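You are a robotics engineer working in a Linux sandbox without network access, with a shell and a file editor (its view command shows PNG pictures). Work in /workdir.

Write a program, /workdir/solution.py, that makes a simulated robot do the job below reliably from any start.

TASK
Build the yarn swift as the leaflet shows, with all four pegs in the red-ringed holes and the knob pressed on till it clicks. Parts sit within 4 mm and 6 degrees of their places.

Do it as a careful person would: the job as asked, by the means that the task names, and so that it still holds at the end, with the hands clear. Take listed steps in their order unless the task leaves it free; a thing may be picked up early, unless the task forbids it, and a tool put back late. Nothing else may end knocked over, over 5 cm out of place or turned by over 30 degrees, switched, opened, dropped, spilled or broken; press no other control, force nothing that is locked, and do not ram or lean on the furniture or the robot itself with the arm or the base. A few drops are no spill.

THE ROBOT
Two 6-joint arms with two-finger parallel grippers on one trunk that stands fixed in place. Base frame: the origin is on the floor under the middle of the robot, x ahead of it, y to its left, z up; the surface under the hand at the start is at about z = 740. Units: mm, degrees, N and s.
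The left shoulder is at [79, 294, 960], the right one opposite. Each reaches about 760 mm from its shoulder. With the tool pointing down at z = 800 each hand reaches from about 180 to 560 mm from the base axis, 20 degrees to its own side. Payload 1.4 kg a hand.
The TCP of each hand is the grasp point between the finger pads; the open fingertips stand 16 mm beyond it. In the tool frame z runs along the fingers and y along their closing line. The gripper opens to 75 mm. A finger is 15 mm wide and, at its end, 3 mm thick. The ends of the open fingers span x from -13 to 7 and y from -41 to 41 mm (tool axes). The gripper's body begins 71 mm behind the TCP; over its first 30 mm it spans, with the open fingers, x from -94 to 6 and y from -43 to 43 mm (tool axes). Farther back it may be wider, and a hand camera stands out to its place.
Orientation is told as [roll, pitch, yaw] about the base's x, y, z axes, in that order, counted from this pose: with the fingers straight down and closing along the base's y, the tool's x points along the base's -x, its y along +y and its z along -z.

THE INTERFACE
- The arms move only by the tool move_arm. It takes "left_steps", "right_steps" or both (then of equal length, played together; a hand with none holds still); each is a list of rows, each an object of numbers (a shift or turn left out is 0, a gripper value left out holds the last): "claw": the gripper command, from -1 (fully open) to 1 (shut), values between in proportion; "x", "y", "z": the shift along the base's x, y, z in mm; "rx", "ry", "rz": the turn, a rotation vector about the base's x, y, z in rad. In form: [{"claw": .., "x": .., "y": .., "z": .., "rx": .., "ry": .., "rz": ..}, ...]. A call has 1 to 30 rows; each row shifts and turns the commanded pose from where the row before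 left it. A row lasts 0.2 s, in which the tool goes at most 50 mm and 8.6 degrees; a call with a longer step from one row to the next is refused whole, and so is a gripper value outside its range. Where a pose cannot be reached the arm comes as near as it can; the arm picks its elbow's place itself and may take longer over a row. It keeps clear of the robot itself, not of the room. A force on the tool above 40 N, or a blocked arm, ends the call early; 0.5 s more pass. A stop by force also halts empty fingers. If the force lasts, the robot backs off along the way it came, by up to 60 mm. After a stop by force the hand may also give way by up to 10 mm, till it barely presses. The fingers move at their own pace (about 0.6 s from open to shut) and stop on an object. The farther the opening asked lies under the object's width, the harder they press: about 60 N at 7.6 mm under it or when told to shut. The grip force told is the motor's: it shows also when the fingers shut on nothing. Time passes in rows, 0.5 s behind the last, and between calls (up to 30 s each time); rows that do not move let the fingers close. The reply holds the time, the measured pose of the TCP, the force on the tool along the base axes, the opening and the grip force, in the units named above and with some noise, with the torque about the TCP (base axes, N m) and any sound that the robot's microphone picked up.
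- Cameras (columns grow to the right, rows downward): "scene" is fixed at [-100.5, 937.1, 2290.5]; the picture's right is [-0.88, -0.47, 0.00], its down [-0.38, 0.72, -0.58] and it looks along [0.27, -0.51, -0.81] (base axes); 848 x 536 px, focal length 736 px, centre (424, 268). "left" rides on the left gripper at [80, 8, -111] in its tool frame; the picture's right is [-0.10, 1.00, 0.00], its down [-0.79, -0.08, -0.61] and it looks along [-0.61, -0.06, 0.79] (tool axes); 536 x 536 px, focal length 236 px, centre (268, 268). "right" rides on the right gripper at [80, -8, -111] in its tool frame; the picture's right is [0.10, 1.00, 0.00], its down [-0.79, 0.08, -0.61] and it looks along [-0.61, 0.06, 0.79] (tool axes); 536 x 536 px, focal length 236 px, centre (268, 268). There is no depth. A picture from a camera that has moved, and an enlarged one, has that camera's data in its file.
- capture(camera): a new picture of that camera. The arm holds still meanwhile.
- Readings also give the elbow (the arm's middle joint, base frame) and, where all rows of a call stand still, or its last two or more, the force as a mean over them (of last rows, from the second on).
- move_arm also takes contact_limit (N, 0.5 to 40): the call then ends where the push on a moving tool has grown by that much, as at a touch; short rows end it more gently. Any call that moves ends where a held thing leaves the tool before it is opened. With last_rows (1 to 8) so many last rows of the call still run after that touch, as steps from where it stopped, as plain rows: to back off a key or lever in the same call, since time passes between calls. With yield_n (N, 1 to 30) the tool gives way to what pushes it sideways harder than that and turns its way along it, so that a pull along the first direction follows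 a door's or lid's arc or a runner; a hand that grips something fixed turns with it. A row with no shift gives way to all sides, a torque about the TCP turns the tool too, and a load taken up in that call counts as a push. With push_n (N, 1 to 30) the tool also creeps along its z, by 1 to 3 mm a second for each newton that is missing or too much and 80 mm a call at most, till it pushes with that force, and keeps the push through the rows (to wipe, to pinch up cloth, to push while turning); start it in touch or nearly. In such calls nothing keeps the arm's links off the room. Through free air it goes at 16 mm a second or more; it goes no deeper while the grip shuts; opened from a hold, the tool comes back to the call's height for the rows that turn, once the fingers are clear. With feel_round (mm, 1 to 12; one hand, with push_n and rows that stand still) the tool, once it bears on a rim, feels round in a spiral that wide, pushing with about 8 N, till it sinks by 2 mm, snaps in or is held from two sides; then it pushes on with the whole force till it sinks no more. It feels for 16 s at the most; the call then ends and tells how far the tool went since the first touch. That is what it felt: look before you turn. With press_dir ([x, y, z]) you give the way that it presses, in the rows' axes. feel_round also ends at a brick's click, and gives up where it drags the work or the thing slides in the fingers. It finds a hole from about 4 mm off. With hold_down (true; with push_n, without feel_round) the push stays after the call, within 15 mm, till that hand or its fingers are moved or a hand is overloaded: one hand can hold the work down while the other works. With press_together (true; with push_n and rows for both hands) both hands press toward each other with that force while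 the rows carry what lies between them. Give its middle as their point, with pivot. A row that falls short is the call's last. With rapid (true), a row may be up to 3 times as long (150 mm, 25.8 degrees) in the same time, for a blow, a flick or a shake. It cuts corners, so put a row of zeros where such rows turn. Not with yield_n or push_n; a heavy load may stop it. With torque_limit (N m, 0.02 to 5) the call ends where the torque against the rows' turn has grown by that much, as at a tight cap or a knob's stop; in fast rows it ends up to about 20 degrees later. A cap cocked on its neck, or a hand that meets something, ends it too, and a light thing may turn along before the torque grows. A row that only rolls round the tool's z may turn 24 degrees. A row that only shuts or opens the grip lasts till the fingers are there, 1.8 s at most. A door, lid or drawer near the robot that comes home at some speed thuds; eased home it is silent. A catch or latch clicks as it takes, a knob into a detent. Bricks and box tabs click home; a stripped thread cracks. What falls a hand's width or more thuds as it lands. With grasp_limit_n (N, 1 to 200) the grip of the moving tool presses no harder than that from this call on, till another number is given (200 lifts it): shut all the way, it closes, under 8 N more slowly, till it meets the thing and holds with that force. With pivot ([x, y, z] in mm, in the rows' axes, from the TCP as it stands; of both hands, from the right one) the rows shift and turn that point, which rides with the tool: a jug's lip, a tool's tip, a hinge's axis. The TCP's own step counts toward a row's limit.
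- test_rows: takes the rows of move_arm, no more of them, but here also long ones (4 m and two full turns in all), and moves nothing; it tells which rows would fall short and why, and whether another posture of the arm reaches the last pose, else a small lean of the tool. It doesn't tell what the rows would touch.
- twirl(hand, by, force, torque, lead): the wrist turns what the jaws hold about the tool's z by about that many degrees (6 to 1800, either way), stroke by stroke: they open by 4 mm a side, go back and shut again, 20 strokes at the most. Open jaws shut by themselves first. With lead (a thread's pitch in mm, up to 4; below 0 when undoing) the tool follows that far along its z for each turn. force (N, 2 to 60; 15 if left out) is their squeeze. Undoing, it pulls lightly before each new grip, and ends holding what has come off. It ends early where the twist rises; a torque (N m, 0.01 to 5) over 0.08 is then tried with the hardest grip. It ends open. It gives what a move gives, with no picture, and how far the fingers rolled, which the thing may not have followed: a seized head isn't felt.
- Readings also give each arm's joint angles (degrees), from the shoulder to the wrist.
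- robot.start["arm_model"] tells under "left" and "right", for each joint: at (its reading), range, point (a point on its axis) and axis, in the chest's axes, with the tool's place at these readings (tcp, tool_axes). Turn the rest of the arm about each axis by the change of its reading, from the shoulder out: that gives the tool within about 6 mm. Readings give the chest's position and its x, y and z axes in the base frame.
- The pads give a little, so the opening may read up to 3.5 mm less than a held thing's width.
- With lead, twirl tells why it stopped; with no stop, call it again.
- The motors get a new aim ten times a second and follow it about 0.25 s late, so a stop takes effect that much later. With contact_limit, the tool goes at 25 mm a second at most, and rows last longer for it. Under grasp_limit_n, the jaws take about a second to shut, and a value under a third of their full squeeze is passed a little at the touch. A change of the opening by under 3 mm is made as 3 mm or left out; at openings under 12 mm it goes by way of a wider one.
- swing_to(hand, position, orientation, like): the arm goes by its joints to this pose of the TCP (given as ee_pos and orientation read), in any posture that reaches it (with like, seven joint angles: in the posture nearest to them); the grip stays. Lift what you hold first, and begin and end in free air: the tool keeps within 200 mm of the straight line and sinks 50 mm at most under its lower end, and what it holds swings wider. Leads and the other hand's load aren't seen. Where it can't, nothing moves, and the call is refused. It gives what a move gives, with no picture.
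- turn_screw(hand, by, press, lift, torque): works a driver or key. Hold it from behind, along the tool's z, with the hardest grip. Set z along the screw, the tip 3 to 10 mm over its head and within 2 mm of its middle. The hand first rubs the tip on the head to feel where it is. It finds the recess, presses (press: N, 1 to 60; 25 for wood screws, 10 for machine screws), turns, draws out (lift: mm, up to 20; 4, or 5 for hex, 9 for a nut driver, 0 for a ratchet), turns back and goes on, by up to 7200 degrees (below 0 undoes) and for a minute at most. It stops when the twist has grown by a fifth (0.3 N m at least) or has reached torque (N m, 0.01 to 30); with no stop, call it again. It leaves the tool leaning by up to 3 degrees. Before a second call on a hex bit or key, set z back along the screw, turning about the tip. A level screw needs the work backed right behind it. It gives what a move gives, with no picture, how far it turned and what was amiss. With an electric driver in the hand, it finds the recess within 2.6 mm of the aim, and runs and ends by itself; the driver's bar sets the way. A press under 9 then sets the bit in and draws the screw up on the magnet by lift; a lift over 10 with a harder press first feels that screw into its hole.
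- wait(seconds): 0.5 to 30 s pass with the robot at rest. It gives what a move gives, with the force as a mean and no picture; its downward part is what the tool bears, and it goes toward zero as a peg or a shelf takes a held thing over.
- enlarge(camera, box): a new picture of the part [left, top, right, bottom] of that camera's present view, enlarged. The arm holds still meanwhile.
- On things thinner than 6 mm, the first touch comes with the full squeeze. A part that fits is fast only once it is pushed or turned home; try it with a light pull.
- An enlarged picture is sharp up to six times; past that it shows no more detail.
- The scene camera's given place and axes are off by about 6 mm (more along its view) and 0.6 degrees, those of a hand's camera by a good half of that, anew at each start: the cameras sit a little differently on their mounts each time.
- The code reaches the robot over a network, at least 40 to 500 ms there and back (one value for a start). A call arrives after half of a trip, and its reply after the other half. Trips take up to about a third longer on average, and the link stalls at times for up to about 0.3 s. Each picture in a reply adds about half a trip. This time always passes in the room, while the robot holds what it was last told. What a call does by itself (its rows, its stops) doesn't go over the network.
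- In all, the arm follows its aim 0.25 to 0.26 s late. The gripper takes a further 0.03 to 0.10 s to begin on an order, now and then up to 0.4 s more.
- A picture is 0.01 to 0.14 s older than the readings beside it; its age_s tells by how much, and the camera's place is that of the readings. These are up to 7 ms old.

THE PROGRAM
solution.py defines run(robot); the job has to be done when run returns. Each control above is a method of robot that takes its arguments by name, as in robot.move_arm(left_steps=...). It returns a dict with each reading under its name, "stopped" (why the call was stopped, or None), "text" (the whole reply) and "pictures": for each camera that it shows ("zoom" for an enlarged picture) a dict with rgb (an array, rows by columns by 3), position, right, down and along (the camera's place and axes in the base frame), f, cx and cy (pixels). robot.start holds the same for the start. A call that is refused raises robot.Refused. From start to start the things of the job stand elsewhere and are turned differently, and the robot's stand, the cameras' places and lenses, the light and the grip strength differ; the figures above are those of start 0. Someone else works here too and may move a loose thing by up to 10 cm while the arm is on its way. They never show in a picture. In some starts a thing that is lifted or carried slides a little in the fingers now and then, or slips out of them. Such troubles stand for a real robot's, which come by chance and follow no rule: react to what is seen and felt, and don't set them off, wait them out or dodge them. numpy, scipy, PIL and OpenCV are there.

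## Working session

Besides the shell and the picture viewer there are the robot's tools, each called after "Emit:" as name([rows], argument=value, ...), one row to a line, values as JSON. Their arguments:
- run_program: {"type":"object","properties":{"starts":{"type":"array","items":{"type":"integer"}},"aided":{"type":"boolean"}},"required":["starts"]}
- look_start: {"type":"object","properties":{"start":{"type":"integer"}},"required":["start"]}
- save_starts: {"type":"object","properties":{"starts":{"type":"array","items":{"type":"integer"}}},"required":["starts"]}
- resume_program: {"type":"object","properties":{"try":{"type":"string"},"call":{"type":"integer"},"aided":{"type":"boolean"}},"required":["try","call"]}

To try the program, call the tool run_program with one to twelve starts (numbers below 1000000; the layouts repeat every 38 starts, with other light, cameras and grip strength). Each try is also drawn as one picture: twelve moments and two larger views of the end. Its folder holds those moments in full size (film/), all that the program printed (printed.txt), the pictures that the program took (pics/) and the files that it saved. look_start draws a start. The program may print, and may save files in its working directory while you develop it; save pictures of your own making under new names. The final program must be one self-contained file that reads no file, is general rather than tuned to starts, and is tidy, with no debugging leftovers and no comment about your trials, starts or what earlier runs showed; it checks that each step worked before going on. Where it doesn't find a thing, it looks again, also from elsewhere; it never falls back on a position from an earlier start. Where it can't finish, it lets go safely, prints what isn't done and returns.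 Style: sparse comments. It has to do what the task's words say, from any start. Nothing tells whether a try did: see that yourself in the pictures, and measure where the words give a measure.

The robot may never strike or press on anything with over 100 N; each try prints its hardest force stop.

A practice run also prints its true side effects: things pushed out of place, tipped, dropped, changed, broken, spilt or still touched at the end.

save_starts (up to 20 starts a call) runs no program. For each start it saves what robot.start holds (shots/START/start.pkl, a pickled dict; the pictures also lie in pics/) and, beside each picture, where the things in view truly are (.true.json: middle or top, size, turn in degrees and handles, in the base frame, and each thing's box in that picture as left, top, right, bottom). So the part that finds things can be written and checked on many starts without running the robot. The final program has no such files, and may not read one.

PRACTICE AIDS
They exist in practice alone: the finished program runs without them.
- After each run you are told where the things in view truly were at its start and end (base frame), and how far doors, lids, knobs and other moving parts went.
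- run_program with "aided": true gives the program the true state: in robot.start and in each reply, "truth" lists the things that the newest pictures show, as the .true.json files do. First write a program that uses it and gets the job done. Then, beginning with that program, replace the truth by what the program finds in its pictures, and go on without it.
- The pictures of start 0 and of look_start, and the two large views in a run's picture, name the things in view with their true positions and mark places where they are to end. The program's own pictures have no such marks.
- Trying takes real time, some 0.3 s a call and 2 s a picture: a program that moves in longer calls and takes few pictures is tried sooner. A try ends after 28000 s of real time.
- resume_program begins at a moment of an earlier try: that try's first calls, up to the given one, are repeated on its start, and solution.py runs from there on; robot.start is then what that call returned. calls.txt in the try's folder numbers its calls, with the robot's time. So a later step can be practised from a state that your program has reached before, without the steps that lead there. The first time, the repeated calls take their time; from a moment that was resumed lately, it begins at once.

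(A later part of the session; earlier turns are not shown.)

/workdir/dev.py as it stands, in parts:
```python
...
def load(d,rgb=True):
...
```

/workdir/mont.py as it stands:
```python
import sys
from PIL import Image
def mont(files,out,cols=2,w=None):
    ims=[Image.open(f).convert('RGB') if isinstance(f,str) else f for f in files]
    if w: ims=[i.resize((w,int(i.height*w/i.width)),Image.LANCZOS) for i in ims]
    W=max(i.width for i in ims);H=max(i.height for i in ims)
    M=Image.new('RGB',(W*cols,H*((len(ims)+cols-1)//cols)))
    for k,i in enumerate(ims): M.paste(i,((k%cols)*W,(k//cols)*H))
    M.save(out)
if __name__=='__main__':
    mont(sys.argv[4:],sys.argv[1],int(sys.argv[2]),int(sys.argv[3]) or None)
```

```bash
cd /workdir && cat src/60_plan.py
```

```text
STEPS = ('lower foot', 'upper foot', 'spindle', 'riser', 'ring', 'lower arm', 'upper arm') + PEGS + ('knob',)
FEET, ARMS, STANDING = STEPS[:2], STEPS[5:7], PEGS + ('spindle',)
SEATS = {'lower foot': (0, 0), 'upper foot': (0, 90), 'spindle': (4, 0), 'riser': (24, 0), 'ring': (54, 0),
         'lower arm': (62, 45), 'upper arm': (62, 135), 'knob': (82, 0)}
PEG_SEAT = 5.
PLATFORM = (-100, -420, 795), (160, 420, 855)
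LEAFLET = pose(rot([0, 29 * DEG, 0]), (205, 0, TABLE_Z))
FINGER_BALLS = np.array([(2, 1, 13, 3), (-4, 1, 12, 3), (2, 2, 5, 4), (-9, 2, 5, 4), (1, 3, -7, 5), (-11, 3, -7, 5),
                         (-22, 3, -8, 5), (-1, 6, -24, 8), (-17, 6, -24, 8), (-34, 6, -26, 8), (-5, 9, -43, 11),
                         (-28, 8, -43, 11), (-50, 6, -45, 10), (-6, 12, -62, 13), (-34, 12, -62, 13),
                         (-60, 10, -64, 13), (-83, 8, -68, 13)], float)
HAND_BALLS = np.array([(x, y, -88, 21) for x in (-8, -44, -78) for y in (-30, 0, 30)] +
                      [(-44, 0, -130, 36), (-44, 0, -175, 40), (-44, 0, -225, 62), (88, 0, -121, 24), (40, 0, -125, 12)], float)


def hand_balls(opening):
    fingers = on_both_fingers(FINGER_BALLS[:, :3], opening).reshape(-1, 3)
    return np.r_[np.c_[fingers, np.tile(FINGER_BALLS[:, 3], 2)], HAND_BALLS]


def part_balls(name, M=np.eye(4)):
    length, width, height = SHAPES[name].size
    if not SHAPES[name].round:
        r = height / 2
        balls = [(x, y, r, r) for x in np.linspace(r - length / 2 - 2, length / 2 - r + 2, int(length / 16))
                 for y in (r - width / 2, width / 2 - r)]
    elif height > width:
        balls = [(0, 0, z, width / 2) for z in np.linspace(width / 2, height - width / 2, 8)]
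    else:
        r = min(height / 2, 8)
        balls = [(*(e[:2] * (width / 2 - r)), z, r) for e in circle(8) for z in {r, height - r}]
    balls = np.array(balls)
    return np.c_[apply(M, balls[:, :3]), balls[:, 3]]


def prism(M, low, high, radius=0.):
    """An obstacle: a box, grown sideways by radius."""
    return M @ flat(*np.add(low, high) / 2), np.subtract(high, low) / 2, radius


def part_prism(name, M):
    length, width, height = SHAPES[name].size
    if SHAPES[name].round:
        return prism(M, (0, 0, 0), (0, 0, height), width / 2)
    return prism(M, (-length / 2, -width / 2, 0), (length / 2, width / 2, height))


def clearance(poses, balls, prisms):
    X = apply(poses, balls[:, :3]).astype('f4')
    best = np.full(X.shape[:-2], 60.)
    reach = norm(balls[:, :3], axis=1).max() + balls[:, 3].max() + 60
    for M, half, radius in prisms:
        origin = np.maximum(np.abs((poses[..., :3, 3] - M[:3, 3]) @ M[:3, :3]) - half, 0)
        near = norm(origin, axis=-1) < reach + radius
        if near.any():
            d = np.abs((X[near] - M[:3, 3].astype('f4')) @ M[:3, :3].astype('f4')) - half.astype('f4')
            out = np.maximum(d, 0)
            side = np.hypot(out[..., 0], out[..., 1]) - radius
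            distance = np.hypot(np.maximum(side, 0), out[..., 2]) + np.minimum(np.maximum(side, d[..., 2]), 0)
            best[near] = np.minimum(best[near], (distance - balls[:, 3]).min(-1))
    return best


def berth(arm, poses, opening):
    """How far the robot, going by its own readings, takes the fingers to pass its platform on their way down to the poses."""
    read, fingers = arm.chain.fk(arm.joints(poses)), hand_balls(opening)[:-len(HAND_BALLS)]
    return np.min([clearance(shifted(read, UP * h), fingers, [prism(np.eye(4), *PLATFORM)]) for h in (0, 35, 70)], 0)


def spins(name):
    return pose(rz(np.arange(0, 360, 15 if SHAPES[name].round else 180)))


def grip_width(name):
    return 14. if name in PEGS else SHAPES[name].size[1]


def grips(name):
    """Tool poses in the part's frame, and what each costs."""
    found = []
    for lean in (0, 12, 24, 36, -12):
        T = tool_pose((0, 0, 0), 0, lean)
        if name in STANDING:
            found.append((shifted(T, UP * 65 - apply(T, (-2, 0, 5))), 0, lean))
            continue
        tip = {'ring': 1.5, 'riser': 2.5}.get(name, 3.5)
        T = shifted(T, -apply(T, (-1, 0, 10)))
        T = shifted(T, UP * (tip - apply(T, FINGER[:2])[:, 2].min()))
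        for x in (0,) if SHAPES[name].round else (34, 48, 65, 85, -48, -65, -85):
            found.append((shifted(T, (x, 0, 0)), max(abs(x) - 34, 0) / 40 + 1.5 * (x < 0), lean))
    return np.array([f[0] for f in found]), np.array([f[1] + (f[2] / 25) ** 2 + (f[2] < 0) * .5 for f in found])


def rolled(name, angle):
    """A bar tipped on one long edge, as the fingers tip it when they close on it aslant."""
    return nudged(np.eye(4), np.r_[0, 0, 0, angle * DEG, 0, 0], np.array([0, -np.sign(angle) * grip_width(name) / 2, 0]))


def askew(direction, M):
    """0 for a direction along or across a part at M, 1 for a diagonal one."""
    return np.abs(np.sin(2 * (np.arctan2(direction[..., 1], direction[..., 0]) - yaw_of(M) * DEG)))


class Plan:
    """pick: the tool's pose for taking the part; roll: by how much the part tips then."""

    def __init__(self, cost, arm=None, pick=None, roll=0):
        self.cost, self.arm, self.pick, self.roll = cost, arm, pick, roll


class Planner:
    """Knows where things are and chooses grips, places and routes among them."""

    def __init__(self, rig):
        self.rig, self.things, self.done = rig, {}, []

    def fixed(self):
        base = inv(self.rig.cal.board())
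        shoulders = [prism(base @ flat(*arm.chain.point[0, :2]), (0, 0, 850), (0, 0, 1020), 60) for arm in self.rig.arms.values()]
        return [prism(base, *PLATFORM), prism(LEAFLET, (0, -330, 0), (200, 330, 310))] + shoulders

    def holder(self, name):
        return next((arm for arm in self.rig.arms.values() if arm.holds == name), None)

    def prisms(self, things, *without):
        return self.fixed() + [part_prism(n, M) for n, M in things.items() if n not in without]

    def pose_costs(self, arm, name, grip, M, things, placing, margin=3.):
        """What it costs to hold the part at M by each grip, for each of its like turns."""
        poses = M @ spins(name)[:, None] @ grip
        opening = grip_width(name) + (10 if placing else 14)
        q, spare, _ = arm.leeway(poses)
        _, left, slack = arm.leeway(shifted(poses, UP * (35 if placing else 22)))
        spare = np.minimum(spare, np.minimum(left + 2, slack + 3))
        tips = apply(poses, on_both_fingers(FINGER[:2], opening).reshape(-1, 3))
        lowest = (tips[..., 2] - ground(tips)).min(-1)
        ok = (spare > margin) & (lowest > margin - 4.5)
        cost = np.full(ok.shape, np.inf)
        if ok.any():
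            T, prisms = poses[ok], self.prisms(things, name)
            room = np.min([clearance(shifted(T, UP * h), hand_balls(opening), prisms) + h / 15 for h in (0, 15, 40, 80)], 0)
            sight = apply(T, [(-80., 0, 100)])[:, 0, :2]
            cost[ok] = np.where(room > margin - 1, (np.maximum(12 - room, 0) / 5) ** 2 + (np.maximum(14 - spare[ok], 0) / 7) ** 2 +
                                (q[ok][:, 5] / 1.6) ** 2 / 2 + np.maximum(np.abs(sight) - BOARD_HALF + 50, 0).sum(1) / 80, np.inf)
            cost[ok] += (np.maximum(19 - berth(arm, T, opening), 0) / 3) ** 2 + 2 * np.maximum(1 - lowest[ok], 0)
            for S in arm.shunned:
                cost[ok] += 4 * np.exp(-((gap(T, S) / [40, 40, 200, .2, .2, .2]) ** 2).sum(1))
            if placing:
                cost[ok] += (np.maximum(46 - (q[ok][:, 2] - arm.chain.straight) / DEG, 0) / 6) ** 2
            if placing and name == 'upper foot':
                cost[ok] += 7 * askew(apply(T, arm.chain.wrist[None])[:, 0] - arm.shoulder(), M)
        return poses, cost

    def bearing(self, name, things):
        """The parts of the swift that this one is stuck on or in."""
        return [n for n in self.done if things[name][2, 3] > 3 and
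                clearance(things[name][None], part_balls(name), [part_prism(n, things[n])])[0] < 0]

    def plan(self, name, target=None, things=None, margin=3.):
        """The best way to take the part so that it can be put at target, or None."""
        things = self.things if things is None else things
        arm = self.holder(name)
        if arm and things[name] is self.things[name]:
            cost = 0 if target is None else self.pose_costs(arm, name, inv(arm.grip)[None], target, things, True, -2)[1].min()
            return Plan(cost, arm) if np.isfinite(cost) else None
        grip, own = grips(name)
        above = np.array([shifted(things[name], UP * h) for h in (25, 50, 75)])
        over = [part_prism(n, things[n]) for n in things if n not in [name, 'block'] + self.bearing(name, things)]
        if clearance(above, part_balls(name), over).min() < 3:
            return None
        best, onward = None, {}
        for roll in (0,) if SHAPES[name].round else (0, 9, -9, 17, -17):
            extra = abs(roll) / 3
            for arm in self.rig.arms.values() if best is None or best.cost > extra + 5 else ():
                poses, pick = self.pose_costs(arm, name, grip, things[name] @ rolled(name, roll), things, False, margin)
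                cost = own + pick.min(0) + extra
                if target is not None and np.isfinite(cost).any():
                    if arm not in onward:
                        onward[arm] = self.pose_costs(arm, name, grip, target, things, True, margin)[1].min(0)
                    cost += onward[arm]
                k = cost.argmin()
                if cost[k] < (best.cost if best else np.inf):
                    best = Plan(cost[k], arm, poses[pick[:, k].argmin(), k], roll)
        return best

    def relay(self, peg, target, holes, things):
        """The index of the hole in which one hand can best leave the peg for the other to take it on to target, or None."""
        legs = [(self.plan(peg, M, things), self.plan(peg, target, dict(things, **{peg: M}))) for M in holes]
        return min(((a.cost + b.cost, k) for k, (a, b) in enumerate(legs) if a and b), default=(0, None))[1]

    def layout(self, site):
        """Every part's pose in the finished swift; the pegs go from the far holes to the near ones."""
        seats = {name: site @ flat(0, 0, z, turn) for name, (z, turn) in SEATS.items()}
        holes = [seats[arm] @ flat(s * RED_HOLE, 0, PEG_SEAT) for arm in ARMS for s in (1, -1)]
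        holes.sort(key=lambda M: -norm(M[:2, 3] - self.things['block'][:2, 3] + [400, 0]))
        return dict(seats, **dict(zip(PEGS, holes)))

    def in_the_way(self, site, things):
        """The loose parts that lie where the swift goes, or that it would shut in."""
        seats, found = self.layout(site), []
        for name in (n for n in STEPS[1:] if n not in self.done + list(STANDING) and things[n][2, 3] < 10 and not self.holder(n)):
            earlier = {n: seats[n] for n in STEPS[:STEPS.index(name)]}
            feet = [part_prism(n, seats[n]) for n in FEET if n in earlier]
            if clearance(things[name][None], part_balls(name), feet)[0] < 9:
                found.append(name)
            elif not self.plan(name, seats[name], dict(things, **earlier)) and self.plan(name, None, things):
                found.append(name)
        return found

    def site_cost(self, site):
        seats, things = self.layout(site), dict(self.things)
        moved = self.in_the_way(site, things)
        cost = sum(8. if name in ARMS else 4. for name in moved)
        for name in moved:
            del things[name]
        for name in STEPS:
            if name in things and not (name == 'lower foot' and site is things[name]):
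                plan = self.plan(name, seats[name], things)
                if plan:
                    cost += plan.cost + 3 * (name == 'lower foot')
                else:
                    cost += 12 if name == PEGS[0] and self.relay(name, seats[name], [seats[n] for n in PEGS[1:]], things) is not None else 60
            things[name] = seats[name]
        return cost

    def choose_site(self):
        """A place for the lower foot that both hands reach and that few parts have to make way for, and the moves to it."""
        base, here = inv(self.rig.cal.board()), self.things['lower foot']
        sites = [here] + [flat(*apply(base, (x, y, 746))[:2], 0, turn) for x in range(370, 461, 15)
                          for y in range(-120, 101, 20) for turn in range(0, 180, 5)]
        poses = np.array(sites)
        where = (self.rig.cal.board() @ poses)[:, :2, 3]
        left, right = [norm(where - arm.chain.point[0, :2], axis=1) for arm in self.rig.arms.values()]
        cost = np.maximum(left - 460, 0) / 12 + np.maximum(right - 430, 0) / 12 + np.maximum(400 - where[:, 0], 0) / 15
        cost += np.maximum(np.abs(poses[:, 0, 3]) - 70, 0) / 8 + 2. * (np.arange(len(poses)) > 0)
        cost += 4 * askew(poses[:, :3, 3] - self.rig.arms['left'].shoulder(), poses)
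        feet = np.r_[part_balls(FEET[0]), part_balls(FEET[1], flat(0, 0, 0, 90))]
        arms = np.concatenate([part_balls(n, flat(0, 0, *SEATS[n])) for n in ARMS])
        for name, M in self.things.items():
            if name in STEPS[1:2] + STEPS[3:7] + ('knob', 'block'):
                room = clearance(poses, part_balls(FEET[0]) if name == FEET[1] else feet, [part_prism(name, M)])
                cost += (room < 10) * (100 if name == 'block' else 8 if name in ARMS else 4) + np.clip(25 - room, 0, 15) / 15
        room = clearance(poses, arms, self.fixed() + [part_prism(n, self.things[n]) for n in PEGS])
        cost += np.maximum(45 - room, 0) / 10 + 100 * (room < 12)
        tried, costs = [], []
        for k in np.argsort(cost):
            if all(norm(gap(poses[k], poses[j]) * [1, 1, 0, 0, 0, 100]) > 30 for j in tried):
                tried.append(k)
                costs.append(self.site_cost(sites[k]) + cost[k] / 2)
                while len(tried) >= 20 and min(costs) < 25 + len(tried):
                    best = np.argmin(costs)
                    try:
                        return sites[tried[best]], self.clearing(sites[tried[best]])
                    except Failed:
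                        costs[best] = np.inf
            if len(tried) > 90:
                break
        raise Failed('no room for the swift')

    def clearing(self, site):
        """The moves that free the site and bring the lower foot there."""
        things, moves = dict(self.things), []
        for name in self.in_the_way(site, things):
            things[name] = self.free_spot(name, site, things)
            moves.append((name, things[name]))
        if not self.done and site is not things[FEET[0]]:
            if not self.plan(FEET[0], site, things):
                raise Failed('no hand can move the lower foot')
            moves.append((FEET[0], site))
        return moves

    def free_spot(self, name, site, things, for_good=False):
        """A place on the board from which the part can go on the swift when its turn comes."""
        seats, here = self.layout(site), things[name]
        later = dict(things, **{n: seats[n] for n in STEPS[:STEPS.index(name)]})
        turns = [0] if SHAPES[name].round else yaw_of(here) + np.arange(-90, 90, 15)
        spots = np.array([flat(x, y, 0, turn) for x in range(-150, 151, 20)
                          for y in range(-440, 441, 20) for turn in turns])
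        room = np.minimum(*[clearance(spots, part_balls(name), self.prisms(t, name)) for t in (things, later)])
        cost = norm(gap(spots, here) * [1, 1, 0, 0, 0, 150], axis=1) / 100 + np.maximum(40 - room, 0) / 6
        cost += np.maximum(330 - norm(spots[:, :2, 3] - site[:2, 3], axis=1), 0) / 40
        cost += np.maximum(np.abs(spots[:, 0, 3]) - 110, 0) / 20
        tried, best = [], (np.inf, None)
        for k in (k for k in np.argsort(cost) if room[k] > 14):
            if all(norm(gap(spots[k], spots[j]) * [1, 1, 0, 0, 0, 150]) > 35 for j in tried):
                tried.append(k)
                onward = Plan(0) if for_good else self.plan(name, seats[name], dict(later, **{name: spots[k]}))
                there = onward and self.plan(name, spots[k], things)
                if there and cost[k] + onward.cost + there.cost < best[0]:
                    best = cost[k] + onward.cost + there.cost, spots[k]
            if len(tried) >= (12 if best[1] is not None else 60):
                break
        if best[1] is None:
            raise Failed(f'no free place for the {name}')
        return best[1]

    def swung(self, turn):
        """Where things would be with the swift's arms swung by turn."""
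        change, axis = np.r_[0, 0, 0, UP * turn * DEG], self.things['spindle'][:3, 3]
        return dict(self.things, **{n: nudged(self.things[n], change, axis) for n in self.done if n in ARMS + PEGS})

    def uncovering(self, name):
        """By how much to swing the swift's arms so that a hand can take the part and fit it."""
        for turn in (0, 20, -20, 35, -35, 50, -50):
            things = self.swung(turn)
            seat = levelled(things[ARMS[0]], SEATS[name][0]) @ flat(0, 0, 0, 90)
            if self.plan(name, seat, things):
                return turn
        return 0

    def plan_swing(self, turn):
        """The arm, the swift's arm and the grip on it for swinging the arms by turn."""
        best = (np.inf, None)
        grips = np.array([shifted(tool_pose((x, 0, 16), 0, lean), UP * abs(lean) / 12) for lean in (0, 12, 24, -12)
                          for x in (-205, -110, -85, 85, 110, 205)])
        for arm in (a for a in self.rig.arms.values() if not a.holds):
            for name in (n for n in ARMS if n in self.done):
                cost = sum(self.pose_costs(arm, name, grips, things[name], things, False)[1]
                           for things in (self.things, self.swung(turn))) + 200 / np.abs(grips[:, 0, 3])
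                i, k = np.unravel_index(cost.argmin(), cost.shape)
                if cost[i, k] < best[0]:
                    best = cost[i, k], (arm, name, spins(name)[i] @ grips[k])
        if best[1] is None:
            raise Failed('no hand can swing the arms')
        return best[1]

    def route(self, arm, goal, opening=None):
        """Joint paths up, over and down to the tool pose goal that keep clear of everything."""
        balls, start, goal = hand_balls(max(arm.opening, opening or 0)), arm.tool(), arm.tool(arm.eased(goal[None], 2)[0])
        if arm.holds:
            balls = np.r_[balls, part_balls(arm.holds, arm.grip)]
        other = next(a for a in self.rig.arms.values() if a is not arm)
        prisms = self.prisms(self.things, arm.holds) + [prism(other.tool(), (-100, -60, -290), (110, 60, 16)),
                                                        prism(flat(0, 0), (-900, -900, -50), (900, 900, 0))]
        low = [(apply(T, balls[:, :3])[:, 2] - balls[:, 3]).min() for T in (start, goal)]
        random, best = self.rig.random, (np.inf, None)
        for detours in (0, 6, 40):
            for level in (0, 35, 55, 85, 115, 145, 175, 205):
                up, down = [arm.line(T, shifted(T, UP * max(level - z, 0)), 8) for T, z in zip((start, goal), low)]
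                rooms = [clearance(arm.tool(qs), balls, prisms) for qs in (up, down)]
                if any(room[1:].min() < min(1, room[0] - 1) for room in rooms):
                    continue
                for _ in range(max(detours, 1)):
                    a, b = up[-1], down[-1]
                    via = a + (b - a) * .5
                    if detours:
                        middle = arm.tool(a + (b - a) * random.uniform())
                        via = arm.eased(nudged(middle, random.normal(size=6) * [60, 60, 30, 0, 0, .4])[None], 8)[0]
                    over = np.concatenate([np.linspace(p, q, int(np.abs(q - p).max() / (2.5 * DEG)) + 2)
                                           for p, q in ((a, via), (via, b))])
                    tools = arm.tool(over)
                    room = clearance(tools, balls, prisms).min()
                    cost = norm(np.diff(tools[:, :3, 3], axis=0), axis=1).sum() + 12 * (len(up) + len(down)) + level / 4
                    cost += 40 * max(24 - room, 0)
                    if room > 7 and cost < best[0]:
                        best = cost, (up, over, down[::-1]), room
            if best[1] is not None and best[2] > 16:
                break
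        if best[1] is None:
            raise Failed(f'no clear way for the {arm.hand} arm')
        return best[1]
```

```bash
cd /workdir && cat lg.sh && grep -n -i "spindle\|TROUBLE" runs/025_start10/dbg.txt | cut -c1-170 | head -50
```

```text
#!/usr/bin/env python
import sys,re
a=sys.argv
for l in open(f'/workdir/runs/{a[1]}/dbg.txt'):
    c=l.split()[0] if l.strip() else ''
    if c.isdigit() and int(a[2])<=int(c)<=int(a[3]) and not(len(a)>4 and a[4] and re.search(a[4],l)):
        l=re.sub(r' slid=.*','',l.rstrip());l=re.sub(r'-?0\.00\b','0',l);l=re.sub(r'(?<![0-9])0\.','.',l);print(l[:int(a[5]) if len(a)>5 else 130])
44:20 in block spindle sup 0.73/202 
92:76 still spindle sup 0.70/198 
137:110 take spindle hand=right cost=0.22 roll=0
139:116 loose spindle v116 sup 0.73/206 moved=[1.04 0.29 -0.01 0.13 -0.51 -0.00]
141:119 loose spindle v119 sup 0.72/428 moved=[0.32 0.07 -0.01 0.19 -0.73 -0.00]
145:124 TRIAL spindle 
147:125 TROUBLE e=the spindle has slipped out
169:150 in block spindle sup 0.32/198 
170:150 STOCK missing=['spindle'] done=2
190:168 in block spindle sup 0.32/284 
191:168 STOCK missing=['spindle'] done=2
192:168 TROUBLE e=cannot find the spindle
214:190 in block spindle sup 0.31/196 
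215:190 STOCK missing=['spindle'] done=2
235:208 in block spindle sup 0.31/284 
236:208 STOCK missing=['spindle'] done=2
237:208 TROUBLE e=cannot find the spindle
259:230 in block spindle sup 0.31/196 
260:230 STOCK missing=['spindle'] done=2
280:248 in block spindle sup 0.30/292 
281:248 STOCK missing=['spindle'] done=2
282:248 TROUBLE e=cannot find the spindle
304:270 in block spindle sup 0.32/195 
305:270 STOCK missing=['spindle'] done=2
325:288 in block spindle sup 0.32/283 
326:288 STOCK missing=['spindle'] done=2
327:288 TROUBLE e=cannot find the spindle
349:310 in block spindle sup 0.33/198 
350:310 STOCK missing=['spindle'] done=2
370:328 in block spindle sup 0.32/294 
371:328 STOCK missing=['spindle'] done=2
372:328 TROUBLE e=cannot find the spindle
394:350 in block spindle sup 0.31/197 
395:350 STOCK missing=['spindle'] done=2
415:368 in block spindle sup 0.31/283 
416:368 STOCK missing=['spindle'] done=2
417:368 TROUBLE e=cannot find the spindle
439:390 in block spindle sup 0.33/197 
440:390 STOCK missing=['spindle'] done=2
460:408 in block spindle sup 0.33/279 
461:408 STOCK missing=['spindle'] done=2
462:408 TROUBLE e=cannot find the spindle
484:430 in block spindle sup 0.31/199 
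485:430 STOCK missing=['spindle'] done=2
505:448 in block spindle sup 0.31/282 
506:448 STOCK missing=['spindle'] done=2
507:448 TROUBLE e=cannot find the spindle
529:470 in block spindle sup 0.34/199 
530:470 STOCK missing=['spindle'] done=2
550:488 in block spindle sup 0.31/282 
```

```bash
cd /workdir && ./lg.sh 025_start10 108 130 '' 170; python - <<'E'
import dev,numpy as np,pickle
log,notes=pickle.load(open('runs/025_start10/rec.pkl','rb'))
for i in range(118,130):
    n,k,r=log[i]
    print(i,n,len(k.get('right_steps',[])),r.get('time'),r['right_ee_pos'],r['right_opening'],r['right_gripper_force'],r['stopped'],[l for l in r['text'].splitlines() if 'heard' in l])
E
cat sh.py | head -40
```

```text
110 stand v110 sup .79/399 moved=[.13 -.48 -.05 .04 0 0]
110 built upper foot v110 sup .83/229 miss=[.14 .60 -.18 -.04 -.15 -.10]
110 take spindle hand=right cost=.22 roll=0
115 rest moved=[-.05 -.05 -.03 -.14 -.05 .02] bias=[.01 -.02 -.16 .02 .03 .03] stick=[.38 1.38 .81 .75 .65 .68]
116 loose spindle v116 sup .73/206 moved=[1.04 .29 -.01 .13 -.51 0]
116 over err=[-2.34 -.49 54.17 .56 .87 -.47]
119 loose spindle v119 sup .72/428 moved=[.32 .07 -.01 .19 -.73 0]
119 at grip miss=[.28 -.52 .09 .04 .51 .04]
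120 shut opening=10.60
121 gripped v121 sup .72/118 moved=[-.24 -.17 0 .13 .23 0] grip=[-2.35 .28 69.70]
124 TRIAL spindle
125 rest moved=[0 -.02 -.15 .26 .10 -.10] bias=[.01 .03 -.15 -.10 .01 .02] stick=[.38 1.41 .77 .77 .65 .68]
125 TROUBLE e=the spindle has slipped out
127 rest moved=[0 -.01 .01 -.05 0 0] bias=[-.01 -.07 -.05 -.04 .07 .03] stick=[.31 1.36 1.04 .61 .73 .57]
118 move_arm 7 225.2 [400.5, -330.4, 820.4] 26.6 0.0 None []
from dev import *
import argparse
p=argparse.ArgumentParser();p.add_argument('d');p.add_argument('calls',nargs='*',type=int);p.add_argument('-t');p.add_argument('-c',action='store_true');p.add_argument('-s',type=int,default=500);p.add_argument('-n',type=int,default=3)
a=p.parse_args();log,notes=load('runs/'+a.d);show(log,notes,a.calls,tag=a.t,crop=a.c,size=a.s,cols=a.n)Traceback (most recent call last):
  File "<stdin>", line 5, in <module>
KeyError: 'right_ee_pos'
```

```bash
cd /workdir && cat src/50_arm.py
```

```text
STICK = np.array([.33, 1.35, .92, .75, .6, .62]) * DEG
STICK_PER_NM = np.array([0, .075, 0, 0, 0, 0]) * DEG
RUN_UP = np.array([0, 0, 0, 3.4, 1.7, 1.7]) * DEG
STIFFNESS = np.array([80e3, 80e3, 80e3, 10e3, 10e3, 10e3])
PLAY = .12 * DEG
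FINGER = np.array([[4.9, .2, 15.7], [-6.1, -.2, 13.6], [6.1, 2.5, 15.2], [6.2, 7.5, -12.5], [6.3, 20, -42.6],
                   [-30.4, .7, -13.7]])
FINGER_EDGES = [(0, 1), (0, 2), (2, 3), (3, 4), (1, 5)]
FINGER_HULLS = [[(5, 0, 16), (-5.5, 0, 16), (5, 2.6, 16), (-5.5, 2.6, 16), (6, 8, -12), (-29, 8, -12), (6, 0, -12),
                 (-29, 0, -12)],
                [(6, 8, -12), (-29, 8, -12), (6, 0, -12), (-29, 0, -12), (6, 1, -66), (6, 27, -58), (6, 27, -71),
                 (-94, 1, -66), (-94, 27, -66), (-55, 1, -36)]]


def on_both_fingers(points, opening):
    return np.array([np.multiply(points, [1, s, 1]) + [0, s * opening / 2, 0] for s in (1, -1)])


def picture_pose(picture):
    return pose(orthonormal(np.array([picture[k] for k in ('right', 'down', 'along')]).T), picture['position'])


def tool_pose(p, yaw=0., lean=0.):
    """Fingers down at p, turned by yaw and leaning ahead by lean."""
    return pose(rz(yaw) @ rot(np.multiply.outer(lean, [0, -DEG, 0])) @ DOWN, p)


def blend(A, B, s):
    d = gap(B, A) * np.asarray(s, float)[:, None]
    return pose(rot(d[:, 3:]) @ A[:3, :3], A[:3, 3] + d[:, :3])


class Arm:
    def __init__(self, rig, hand):
        self.rig, self.hand, self.cal, self.chain = rig, hand, rig.cal, rig.cal.chains[hand]
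        self.eye = nominal_mount(hand)
        self.q, self.way = self.chain.zero, np.zeros(6)
        self.fix, self.fixed_at = np.zeros(6), self.q
        self.read(rig.robot.start)
        self.aim = self.q.copy()
        self.bias, self.stick = np.zeros(6), STICK.copy()
        self.trail, self.nudges = STICK.copy(), np.zeros(6)
        self.holds, self.grip, self.shunned = None, None, []

    def read(self, reply):
        h = self.hand
        R = Rotation.from_euler('xyz', reply[h + '_orientation'], degrees=True).as_matrix() @ DOWN
        told = np.array(reply[h + '_joint angles'])[JOINTS] * DEG
        M, J = self.chain.jacobian(told)
        w = np.r_[[1 / .1] * 3, [1 / (.05 * DEG)] * 3] ** 2
        e = gap(pose(R, reply[h + '_ee_pos']), M)
        q = told + np.linalg.solve(J.T @ (J * w[:, None]) + np.eye(6) / (.04 * DEG) ** 2, J.T @ (w * e))
        self.way = np.clip(self.way + (q - self.q) / PLAY, -1, 1)
        self.q, self.opening = q, reply[h + '_opening']

    def correction(self, q):
        return self.fix * np.exp(-(np.abs(q - self.fixed_at).max(-1, keepdims=True) / (20 * DEG)) ** 2)

    def camera(self, q=None):
        q = self.q if q is None else q
        return self.cal.camera(self.hand, q + self.correction(q), self.way)

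    def tool(self, q=None):
        return self.camera(q) @ inv(self.eye)

    def joints(self, M):
        """Motor angles that put the tool at M."""
        q = self.cal.motors(self.hand, M @ self.eye, self.way)[0]
        return self.chain.within(q - self.correction(q), 1.5)

    def links(self, q=None):
        return self.cal.links(self.hand, self.camera(q))[0]

    def leeway(self, M):
        """For the tool at M: the links' angles, and the least spare and slack that they and the motors have."""
        links, spare = self.cal.links(self.hand, M @ self.eye)
        motors, left = self.cal.motors(self.hand, M @ self.eye, self.way)
        return links, np.minimum(spare, left), np.minimum(self.chain.slack(links), self.chain.slack(motors))

    def shoulder(self):
        return apply(inv(self.cal.board()), self.chain.point[0])

    def lever(self, point):
        """How the joints shift a point that rides with the tool, and how they turn it."""
        board = self.cal.board()
        _, axes, points = self.chain.frames(self.links())
        axes, points = axes @ board[:3, :3], apply(inv(board), points)
        return np.r_[np.cross(axes, point - points).T, axes.T]

    def send(self, aims, claw=None, **options):
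        aims = self.chain.within(np.array(aims), .4)
        poses, rows = self.chain.fk(np.vstack([self.aim, aims])), []
        for d in gap(poses[1:], poses[:-1]):
            n = int(max(norm(d[:3]) / 48, norm(d[3:]) / .145)) + 1
            rows += [dict(zip(('x', 'y', 'z', 'rx', 'ry', 'rz'), (d / n).tolist()))] * n
        if claw is not None:
            rows = [dict(row, claw=float(np.clip(1 - claw / 37.5, -1, 1))) for row in rows]
        self.aim = aims[-1]
        for i in range(0, len(rows), 30):
            reply = self.rig.call('move_arm', **{self.hand + '_steps': rows[i:i + 30]}, **options)
            if reply['stopped'] or 'out of reach' in reply['text']:
                self.aim = self.q
                raise Failed(f'the {self.hand} arm stopped short: {reply["stopped"] or "out of reach"}')
        return reply

    def rest(self):
        """Takes the strain off the joints by an absolute command, since a long sum of rows drifts."""
        self.bias = self.bias / 2
        aim = self.chain.within(self.q + self.lead(0), .4)
        M = self.chain.fk(aim)
        angles = Rotation.from_matrix(M[:3, :3] @ DOWN).as_euler('xyz', degrees=True)
        before = self.q
        try:
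            self.rig.call('swing_to', hand=self.hand, position=M[:3, 3].tolist(), orientation=angles.tolist(),
                          like=np.insert(aim / DEG, 2, 0).tolist())
            self.aim = aim
        except self.rig.robot.Refused as e:
            dbg('!! refused', None, e=str(e))
            self.send([aim])
        dbg('rest', None, moved=(self.q - before) / DEG, bias=self.bias / DEG, stick=self.stick / DEG)

    def lead(self, way, q=None):
        """How far the command has to run ahead of joints that move this way, against friction and the load."""
        q, sag = self.q if q is None else q, 0
        if self.holds:
            M, axes, points = self.chain.frames(q)
            sag = np.cross(axes, (M @ self.grip)[:3, 3] - points)[:, 2] * SHAPES[self.holds].weight / STIFFNESS
        return self.bias + way * (self.stick + STICK_PER_NM * (self.chain.gravity(q) - 11.5)) + sag

    def learn(self, way, before):
        """Learns the friction from where the joints that were to slide came to rest."""
        sign = np.round(way)
        slid = (self.q - before) * sign > .1 * DEG
        miss = np.where(slid, self.aim - self.q - self.lead(way), sign * .25 * DEG) * (sign != 0)
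        self.bias = np.clip(self.bias + .35 * miss, -DEG, DEG)
        self.stick = np.clip(self.stick + .12 * miss * sign, .6 * STICK, 1.5 * STICK)

    def follow(self, qs, speed, claw=None, free=True):
        """Runs along a path of joint angles, easing in and out."""
        qs = np.vstack([self.q, qs])
        poses = self.chain.fk(qs)
        d = gap(poses[1:], poses[:-1])
        bend = self.links(qs)[:, 2] - self.chain.straight
        elbow = np.abs(np.diff(bend)) / np.sin(np.minimum(bend[1:], np.pi / 2))
        run = np.r_[0, np.cumsum(np.max([norm(d[:, :3], axis=1), 300 * norm(d[:, 3:], axis=1), speed * 1.6 * elbow], 0) + 1e-6)]
        t = np.linspace(0, 1, int(1.35 * run[-1] / (speed / 5)) + 3)
        s = run[-1] * (t - .35 * np.sin(2 * np.pi * t) / (2 * np.pi))
        qs = np.stack([np.interp(s, run, column) for column in qs.T], 1)
        way, aims = np.zeros(6), []
        for k in range(1, len(qs)):
            step = qs[min(k + 1, len(qs) - 1)] - qs[max(k - 2, 0)]
            way = np.clip(way + step / (.25 * DEG), -1, 1)
            aims.append(qs[k] + self.lead(way, qs[k]))
        self.send(aims + aims[-1:], claw)
        late = qs[-min(4, len(qs))]
        if free:
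            self.learn(np.where(np.abs(qs[-1] - late) > .7 * DEG, way, 0), late)
        if run[-1] > 100:
            self.trail, self.nudges = (self.trail + self.stick) / 2, np.zeros(6)

    def eased(self, poses, slack):
        """Motor angles for the poses, with the tool leaning outward as far as it takes to keep this slack."""
        outward = unit((poses[-1, :3, 3] - self.shoulder()) * [1, 1, 0])
        leans = rot(np.outer(np.arange(0, 40, 1.5) * DEG, np.cross(outward, UP)))
        leaned = pose(leans @ poses[:, None, :3, :3], poses[:, None, :3, 3])
        return self.joints(leaned[np.arange(len(poses)), (self.leeway(leaned)[2].T >= slack).argmax(0)])

    def line(self, start, goal, slack=0.):
        n = int(norm(gap(goal, start) * [1, 1, 1, 300, 300, 300]) / 12) + 2
        first = self.leeway(start)[2] - .1
        return self.eased(blend(start, goal, np.linspace(0, 1, n)), np.minimum(first + np.arange(n) * slack / 4, slack))

    def move(self, *goals, speed=90, free=True):
        self.follow(np.concatenate([self.line(a, b)[1:] for a, b in zip((self.tool(),) + goals, goals)]), speed, None, free)

    def slide(self, change, moving, run_up=.45, free=True):
        """Turns the chosen joints by change; small turns stick, so they are made with a run-up."""
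        way, rest = np.sign(change) * moving, self.q + self.lead(0)
        back = np.where(np.abs(change) < .35 * DEG, run_up * DEG, 0) * np.abs(way)
        first = self.q - way * back + self.lead(np.where(back > 0, -way, .7 * way))
        last = np.where(moving, self.q + change + self.lead(way), rest)
        before = self.q - way * back
        self.send([first] * (1 + back.any()) + [(first + last) / 2, last, last])
        if free:
            self.learn(way, before)

    def nudge(self, change, moving):
        """Turns wrist joints by a little, always from the same side so that they come to rest alike."""
        rest, goal = self.q + self.lead(0), self.q + change
        last = rest + change + self.trail
        run_up = RUN_UP * self.rig.random.uniform(.85, 1.3, 6)
        self.send([np.where(moving, last - run_up * back, rest) for back in (1, 1, .5, 0, 0, .3)])
        self.bias = np.clip(self.bias - np.where(moving, 0, self.q - goal + change), -DEG, DEG)
        self.nudges += moving
        self.trail += moving * np.clip(goal - self.q, -.5 * DEG, .5 * DEG) / (.3 + np.clip(self.nudges, 1, 3))

    def strain(self, point, force):
        """How far the command has to run ahead of the joints to push with this force at the point."""
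        return force @ self.lever(point)[:3] / STIFFNESS

    def rub(self, M, point, way, distance, force):
        """Bears towards the tool pose M and meanwhile pushes the point along way, to overcome force and go on by distance."""
        bearing, push = self.joints(M), self.strain(point, way)
        push *= force + distance / (way @ self.lever(point)[:3] @ push)
        on = np.clip((bearing - self.q + push * [0, 0, 0, 1, 1, 0]) / (.25 * DEG), -1, 1)
        ramp = np.r_[0, 0, np.linspace(.15, 1, 9), 1, 1]
        self.send([bearing + push * s + self.lead(on) for s in ramp])

    def relax(self):
        self.send(np.linspace(self.aim, self.q + self.lead(0), 4)[1:])

    def settle(self, M, within=1.5, tries=3):
        """Brings all joints near their angles for M."""
        for _ in range(tries):
            change = self.joints(M) - self.q
            moving = np.abs(change) * np.maximum(norm(self.lever(M[:3, 3])[:3], axis=0), 170) > within
            if not moving.any():
                break
            self.slide(change, moving)

    def claw(self, opening):
        return self.send([self.aim], opening)

    def screens(self, camera):
        T = camera @ inv(self.eye)
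        solids = [hull(P) for points in FINGER_HULLS for P in on_both_fingers(points, self.opening)]
        return [placed(solid, T) for solid in solids + [box((-96, -48, -250), (12, 48, -68))]]

    def held(self):
        return self.tool() @ self.grip

    def look(self, at=None, span=None):
        """A picture, enlarged to span mm round the point at, and placed by the board's grid."""
        view = self.rig.picture(self.hand, self.camera(), at, span)
        placed_view, first = view, len(self.cal.views[self.hand]) < 3
        if not view.locate(first) and at is not None:
            placed_view = self.rig.picture(self.hand, self.camera())
            placed_view.locate(first)
        if placed_view.info is not None:
            view.C, view.info = placed_view.C, placed_view.info
            self.cal.learn(self.hand, self.q, self.way, view.C, view.info)
            self.fix, self.fixed_at = self.cal.motors(self.hand, view.C, self.way)[0] - self.q, self.q
        view.screens = self.screens(view.C)
        return view

    def find_fingers(self, views):
        """Measures where the camera sits on the hand, from pictures that show the fingers."""
        fingers = Shape('grey', lines=on_both_fingers(FINGER, self.opening)[:, FINGER_EDGES].reshape(-1, 2, 3))
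        own = [View(view.picture, self.cal.mount(self.hand), self.hand) for view in views]
        starts = [flat(0, 0, 0)] + [flat(*d) for d in np.r_[np.eye(3), -np.eye(3)] * 4]
        best = best_fit(fit(fingers, M, [4, 4, 5, .35, .35, .35], own) for M in starts)
        self.eye = inv(best.M) @ self.cal.mount(self.hand)
        dbg('fingers', None, support=best.support, off=best.M[:3, 3])
        for view in views:
            view.screens = self.screens(view.C)


class Rig:
    def __init__(self, robot, board):
        self.robot, self.random = robot, np.random.default_rng(0)
        self.cal = Calibration({h: Chain(robot.start, h) for h in HANDS}, board)
        self.arms = {h: Arm(self, h) for h in HANDS}

    def call(self, name, **arguments):
        reply = getattr(self.robot, name)(**arguments)
        for arm in self.arms.values():
            if arm.hand + '_ee_pos' in reply:
                arm.read(reply)
        return reply

    def picture(self, camera, C, at=None, span=None):
        whole = View(self.robot.start['pictures'][camera], C, camera)
        rows = whole.size[1]
        half = rows if at is None else max(rows / 12, span / 2 * whole.f / max(whole.depth(np.asarray(at)), 1))
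        if half > .45 * rows:
            return View(self.call('capture', camera=camera)['pictures'][camera], C, camera)
        half = np.round(half * whole.size / rows)
        mid = np.round(np.clip(whole.project(at), half, whole.size - half))
        frame = [int(b) for b in np.r_[mid - half, mid + half]]
        return View(self.call('enlarge', camera=camera, box=frame)['pictures']['zoom'], C, camera)
```

```bash
cd /workdir && python - <<'E'
import dev,numpy as np,pickle
log,notes=pickle.load(open('runs/025_start10/rec.pkl','rb'))
for i in range(118,130):
    n,k,r=log[i]
    print(i,n,len(k.get('right_steps',[])),r.get('time'),r.get('right_ee_pos'),r.get('right_opening'),r.get('right_gripper_force'),r['stopped'],[l for l in r['text'].splitlines() if 'heard' in l])
for n in notes:
    if n['call'] in (110,121,124,125): print(n['call'],n['tag'],n['things']['upper foot'][:3,3].round(1), n['things'].get('spindle',np.eye(4))[:3,3].round(1))
E
tail -25 runs/025_start10/printed.txt | cut -c1-200; ls runs/025_start10 runs/025_start10/film; ./lg.sh 025_start10 130 150 'still' 120
```

```text
118 move_arm 7 225.2 [400.5, -330.4, 820.4] 26.6 0.0 None []
119 enlarge 0 None None None None None []
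120 move_arm 1 226.4 [400.9, -330.0, 820.2] 10.6 57.8 None []
121 enlarge 0 None None None None None []
122 move_arm 7 228.6 [401.1, -330.9, 848.5] 6.8 58.2 None []
123 move_arm 8 230.9 [399.9, -330.9, 961.5] 6.8 57.5 None []
124 move_arm 17 234.9 [396.9, -35.0, 865.6] 6.8 58.0 None []
125 swing_to 0 235.7 [396.9, -35.5, 866.5] 6.8 57.9 None []
126 move_arm 0 237.0 [396.9, -34.9, 866.4] 6.8 58.1 None []
127 swing_to 0 237.8 [396.9, -34.9, 866.4] 6.8 57.6 None []
128 move_arm 3 239.0 [396.5, -35.0, 866.4] 6.8 58.1 None []
129 move_arm 1 239.8 [396.4, -35.4, 866.4] 16.7 0.2 None []
110 stand [ 21.4 -19.1   0. ] [  20.2 -309.8    5. ]
110 built upper foot [ 21.4 -19.1   0. ] [  20.2 -309.8    5. ]
110 take spindle [ 21.7 -18.9  -0.2] [  20.2 -309.8    5. ]
121 gripped [ 21.7 -18.9  -0.2] [  21.6 -309.4    5. ]
124 TRIAL spindle [ 21.7 -18.9  -0.2] [  21.6 -309.4    5. ]
125 rest [ 21.7 -18.9  -0.2] [  21.6 -309.4    5. ]
125 TROUBLE [ 21.7 -18.9  -0.2] [  21.6 -309.4    5. ]
victim upper arm [ 224.07359546 -189.99777814  750.33053243]
Trouble: the spindle has slipped out
Trouble: cannot find the spindle
Trouble: cannot find the spindle
Trouble: cannot find the spindle
Trouble: cannot find the spindle
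Trouble: cannot find the spindle
Trouble: cannot find the spindle
Trouble: cannot find the spindle
Trouble: cannot find the spindle
Trouble: cannot find the spindle
Trouble: cannot find the spindle
Trouble: cannot find the spindle
Not done: spindle, riser, ring, lower arm, upper arm, peg 1, peg 2, peg 3, peg 4, knob
calls 573 time 1159.7 cpu 206
runs/025_start10:
calls.txt
dbg.txt
film
film.png
pics
printed.txt
rec.pkl
solution.py

runs/025_start10/film:
00_0s.png
01_76s.png
02_100s.png
03_145s.png
04_215s.png
05_268s.png
06_384s.png
07_479s.png
08_662s.png
09_910s.png
10_1010s.png
11_1160s.png
131 rest moved=[.03 -.08 .11 -.01 0 -.03] bias=[0 .02 -.07 -.05 .01 .01] stick=[.38 1.41 .77 .77 .65 .68]
134 survey v134 located=True
136 survey v136 located=True
138 survey v138 located=True
140 survey v140 located=True
143 survey v143 located=True
145 survey v145 located=True
147 survey v147 located=True
149 survey v149 located=True
150 swift sup .78/717 moved=[-.14 .02 .10 .04 .13 0]
150 in block spindle sup .32/198
150 STOCK missing=['spindle'] done=2
```

```bash
cd /workdir && python sh.py 025_start10 119 121 143 145 147 149 -s 450 -n 3 && sed -n 1,200p src/40_shapes.py
```

```text
def box(low, high):
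    """A convex solid as rows (normal, offset) with normal . x <= offset inside."""
    return np.c_[np.r_[np.eye(3), -np.eye(3)], np.r_[high, np.negative(low)]]


def hull(points):
    return np.unique(np.round(ConvexHull(points).equations, 4), axis=0) * [1, 1, 1, -1]


def placed(solid, M):
    n = solid[:, :3] @ M[:3, :3].T
    return np.c_[n, solid[:, 3] + n @ M[:3, 3]]


def circle(n):
    a = (np.arange(n) + .5) * 2 * np.pi / n
    return np.c_[np.cos(a), np.sin(a), np.zeros(n)]


def hidden(X, eye, solids, grow):
    out = np.zeros(len(X), bool)
    for solid in solids:
        room = solid[:, 3] + grow - solid[:, :3] @ eye
        rate = (X - eye) @ solid[:, :3].T
        t = room / np.where(np.abs(rate) < 1e-9, 1e-9, rate)
        out |= np.where(rate < 0, t, 0).max(1) < np.where(rate < 0, 1, np.minimum(t, 1)).min(1)
    return out


class Shape:
    """Edges to be seen and convex solids, in a frame at the middle of the underside."""

    def __init__(self, colour, weight=0., lines=(), circles=(), profile=(), solids=()):
        self.colour, self.weight, self.lines, self.circles = colour, weight, np.array(lines, float), list(circles)
        self.profile, self.solids = np.array(profile, float), list(solids)
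        for (r0, z0, _), (r1, z1, _) in zip(self.profile[:-1], self.profile[1:]):
            if z1 > z0:
                self.solids.append(hull(np.r_[circle(20) * r0 + UP * z0, circle(20) * r1 + UP * z1]))
        if len(self.profile):
            r, z = self.profile[:, :2].max(0)
            self.size = np.array([2 * r, 2 * r, z])
        else:
            self.size = np.round(np.ptp(self.lines.reshape(-1, 3), axis=0))
        self.round = len(self.profile) > 0

    def contour(self, eye, step):
        """Points on the edges and on the outline seen from eye, with their directions."""
        pieces = []

        def line(a, b):
            n = max(1, int(norm(b - a) / step))
            pieces.append((a + (b - a) * (np.arange(n)[:, None] + .5) / n, np.tile(unit(b - a), (n, 1))))

        for a, b in self.lines:
            line(a, b)
        for x, z, r in self.circles:
            e = circle(max(10, int(2 * np.pi * r / step)))
            pieces.append((e * r + [x, 0, z], np.cross(UP, e)))
        slopes = unit(np.diff(self.profile[:, :2], axis=0)[:, ::-1] * [1, -1]) if self.round else ()
        for i in range(1, len(slopes)):
            r, z, crease = self.profile[i]
            e = circle(max(10, int(2 * np.pi * r / step)))
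            X = e * r + UP * z
            below, above = [((e * nr + UP * nz) * (eye - X)).sum(1) > 0 for nr, nz in slopes[i - 1:i + 1]]
            shown = (below != above) | (below & (crease > 0))
            pieces.append((X[shown], np.cross(UP, e)[shown]))
        for (nr, nz), (r0, z0, _), (r1, z1, _) in zip(slopes, self.profile[:-1], self.profile[1:]):
            c = (nr * r0 - nz * (eye[2] - z0)) / (nr * norm(eye[:2]) + 1e-9)
            for s in (1, -1):
                if abs(c) < 1 and z1 > z0:
                    a = np.arctan2(eye[1], eye[0]) + s * np.arccos(c)
                    e = np.array([np.cos(a), np.sin(a), 0])
                    line(e * r0 + UP * z0, e * r1 + UP * z1)
        X, D = [np.concatenate(p) for p in zip(*pieces)]
        seen = ~hidden(X, eye, self.solids, -.12)
        return X[seen], D[seen]


WOOD_WEIGHT = 5.9e-6  # N per cubic mm


def bar(colour, length, width, height, notch=0., up=True, circles=()):
    a, b, n, h = length / 2 - .1, width / 2 - .06, notch / 2, height
    low, mid, top = .2, h / 2 - .2, h - .2
    side = [(-a, low), (a, low), (a, top)] + [(n, top), (n, mid), (-n, mid), (-n, top)] * (notch > 0) + [(-a, top)]
    side = [(x, z if up else h - z) for x, z in side]
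    lines = [((x, -b, z), (x, b, z)) for x, z in side]
    lines += [((x, y, z), (u, y, w)) for y in (-b, b) for (x, z), (u, w) in zip(side, side[1:] + side[:1])]
    solids = [box((-a, -b, low), (-n, b, top)), box((n, -b, low), (a, b, top)),
              box((-a, -b, low if up else h - mid), (a, b, mid if up else top))]
    return Shape(colour, length * width * height * WOOD_WEIGHT, lines, circles, solids=solids)


def turned(colour, weight, profile, bore=0.):
    top = profile[-1][1]
    return Shape(colour, weight, circles=[(0, top, bore / 2)] * (bore > 0), profile=[(0, 0, 0)] + profile + [(0, top, 0)])


RED_HOLE = 155.
RINGS = [(s * x, z, r) for s in (1, -1) for x in (110, RED_HOLE, 200) for z, r in ((18.2, 12.3), (18.2, 6.4), (17.9, 4.9))]
PEGS = ('peg 1', 'peg 2', 'peg 3', 'peg 4')
SHAPES = {
    'lower foot': bar('dark', 240, 40, 24, 41, True, [(0, 11.8, 6.3)]),
    'upper foot': bar('dark', 240, 40, 24, 41, False, [(0, 23.9, 6.4)]),
    'lower arm': bar('light', 440, 32, 18, 33, True, [(0, 8.8, 6.4)] + RINGS),
    'upper arm': bar('light', 440, 32, 18, 33, False, [(0, 17.9, 6.45)] + RINGS),
    'block': bar('light', 250, 50, 20),
    'riser': turned('light', .2, [(21, 0, 1), (21, 9, 1), (16, 14, 1), (16, 24, 1), (19, 27, 1), (19, 30, 1)], 12.4),
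    'ring': turned('brass', .6, [(17.7, 0, 1), (17.7, 7.1, 1), (17.5, 8.05, 0)], 12.55),
    'knob': turned('red', .1, [(11, 0, 0), (14, 3, 0), (14, 14, 0), (11, 20, 1), (1, 22, 0)]),
    'spindle': turned('grey', .75, [(4.8, 0, 0), (6, 1.5, 0), (6, 77, 0), (5.4, 78, 1), (4, 78, 0), (4, 87.2, 0), (2.9, 88.9, 1)]),
    'peg': turned('dark', .1, [(3.5, 0, 0), (4.6, 1.5, 0), (4.6, 13, 0), (8.1, 13, 0), (8.1, 16, 0), (6.65, 30, 0), (6.65, 80, 0),
                           (8.85, 96, 0), (7.05, 102, 1), (1, 104, 0)]),
}
SHAPES.update({name: SHAPES['peg'] for name in PEGS})


def edge_candidates(view, uv, normal, reach):
    """Offsets and strengths of the three clearest edges along each normal."""
    if view.tones is None:
        view.tones = cv2.GaussianBlur((view.rgb.astype('f4') + 20) ** 2.2, (0, 0), .7)
    offsets = np.arange(-reach - 2, reach + 3)
    along = normal[:, ::-1] * [-1, 1]
    points = uv[:, None] + offsets[:, None] * normal[:, None]
    tones = np.mean([sample(view.tones, points + k * along[:, None]) for k in (-1.5, 0, 1.5)], 0)
    slope = (tones[:, 2:] - tones[:, :-2]) / 2
    g = norm(slope, axis=-1)
    a, b, c = g[:, :-2], g[:, 1:-1], g[:, 2:]
    ratio = slope[:, 1:-1] / tones[:, 2:-2] / 2.2
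    strength = np.sqrt(ratio.mean(-1) ** 2 + 3 * ratio.var(-1))
    peak = np.where((b > a) & (b >= c), strength, 0)
    where = offsets[2:-2] + np.clip((a - c) / np.minimum(2 * (a - 2 * b + c), -1e-6), -.5, .5)
    best = np.argsort(-peak, 1)[:, :3]
    return np.take_along_axis(where, best, 1), np.take_along_axis(peak, best, 1)


class Fit:
    """A fitted pose. Its support is the share of the edges that were seen, lengthwise and crosswise ones counting alike."""

    def __init__(self, M, marks):
        self.M, self.marks = M, marks
        weight, lengthwise = [np.concatenate([[]] + [m[key] for m in marks]) for key in ('weight', 'lengthwise')]
        groups = [g for g in (weight[lengthwise > 0], weight[lengthwise == 0]) if len(g) >= 12]
        self.count, self.support = len(weight), np.mean([g.mean() for g in groups] or [0])

    def at_middle(self):
        weights = [m['weight'][(np.abs(m['X'][:, 0]) < 24) & ~m['lengthwise']] for m in self.marks]
        return np.concatenate([[0]] + weights).mean()


def best_fit(fits):
    return max(fits, key=lambda found: found.support)


def fit(shape, M, spread, views, others=(), reach=4.):
    """The pose near M at which the shape's edges match the views. spread: mm and degrees, or an information matrix."""
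    prior = np.diag((np.array(spread) * ([1] * 3 + [DEG] * 3)) ** -2.) if np.ndim(spread) == 1 else spread
    if shape.round:
        prior = prior + 1e5 * np.outer(*[np.r_[0, 0, 0, M[:3, 2]]] * 2)
    first = M
    for width in (reach, max(reach / 2.5, .8), .5):
        marks = []
        for view in views:
            eye = view.C[:3, 3]
            per_mm = view.f / max(60, np.sort(view.depth(apply(M, shape.size * [[.3, 0, 1], [0, 0, .5], [-.3, 0, 1]])))[0])
            X, D = shape.contour(apply(inv(M), eye), max(4 / per_mm, shape.size.max() / 250))
            P = apply(M, X)
            uv = view.project(P)
            run = view.project(P + D @ M[:3, :3].T) - uv
            ok = view.inside(uv, 4) & (view.depth(P) > 40) & (norm(run, axis=1) > .25 * view.f / view.depth(P))
            ok[ok] = ~(hidden(P[ok], eye, others, -.2) | hidden(P[ok], eye, view.screens, .8))
            if ok.sum() < 4:
                continue
            normal = unit(run[ok])[:, ::-1] * [1, -1]
            soft = max(width * per_mm, 2.5)
            where, strength = edge_candidates(view, uv[ok], normal, int(1.3 * soft + 1))
            marks.append(dict(view=view, X=X[ok], uv=uv[ok], normal=normal, where=where, soft=soft,
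                              lengthwise=(np.abs(D[ok, 0]) > .7) & (not shape.round),
                              trust=strength ** 2 / (strength ** 2 + .03 ** 2) * (1 + np.minimum(strength, .2) * 5) / 2))
        for anneal in (.6, .45, .35, .3, .3):
            H, g = prior.copy(), prior @ gap(M, first)
            for m in marks:
                view, P = m['view'], apply(M, m['X'])
                uv, n = view.project(P), m['normal']
                r = ((uv - m['uv']) * n).sum(1)[:, None] - m['where']
                w = m['trust'] * np.exp(-r ** 2 / (2 * (anneal * m['soft']) ** 2))
                total = w.sum(1) + 1e-9
                m['miss'], m['weight'] = (w * r).sum(1) / total, total / (total + .15)
                G = np.c_[n * view.f, -((uv - view.centre) * n).sum(1)] / view.depth(P)[:, None] @ view.C[:3, :3].T
                J = np.c_[G, np.cross(P - M[:3, 3], G)]
                weight = m['weight'] / (.3 * m['soft']) ** 2 / 4
                H += J.T @ (J * weight[:, None])
                g += J.T @ (weight * m['miss'])
            M = nudged(M, -np.linalg.solve(H, g))
    return Fit(M, marks)
```

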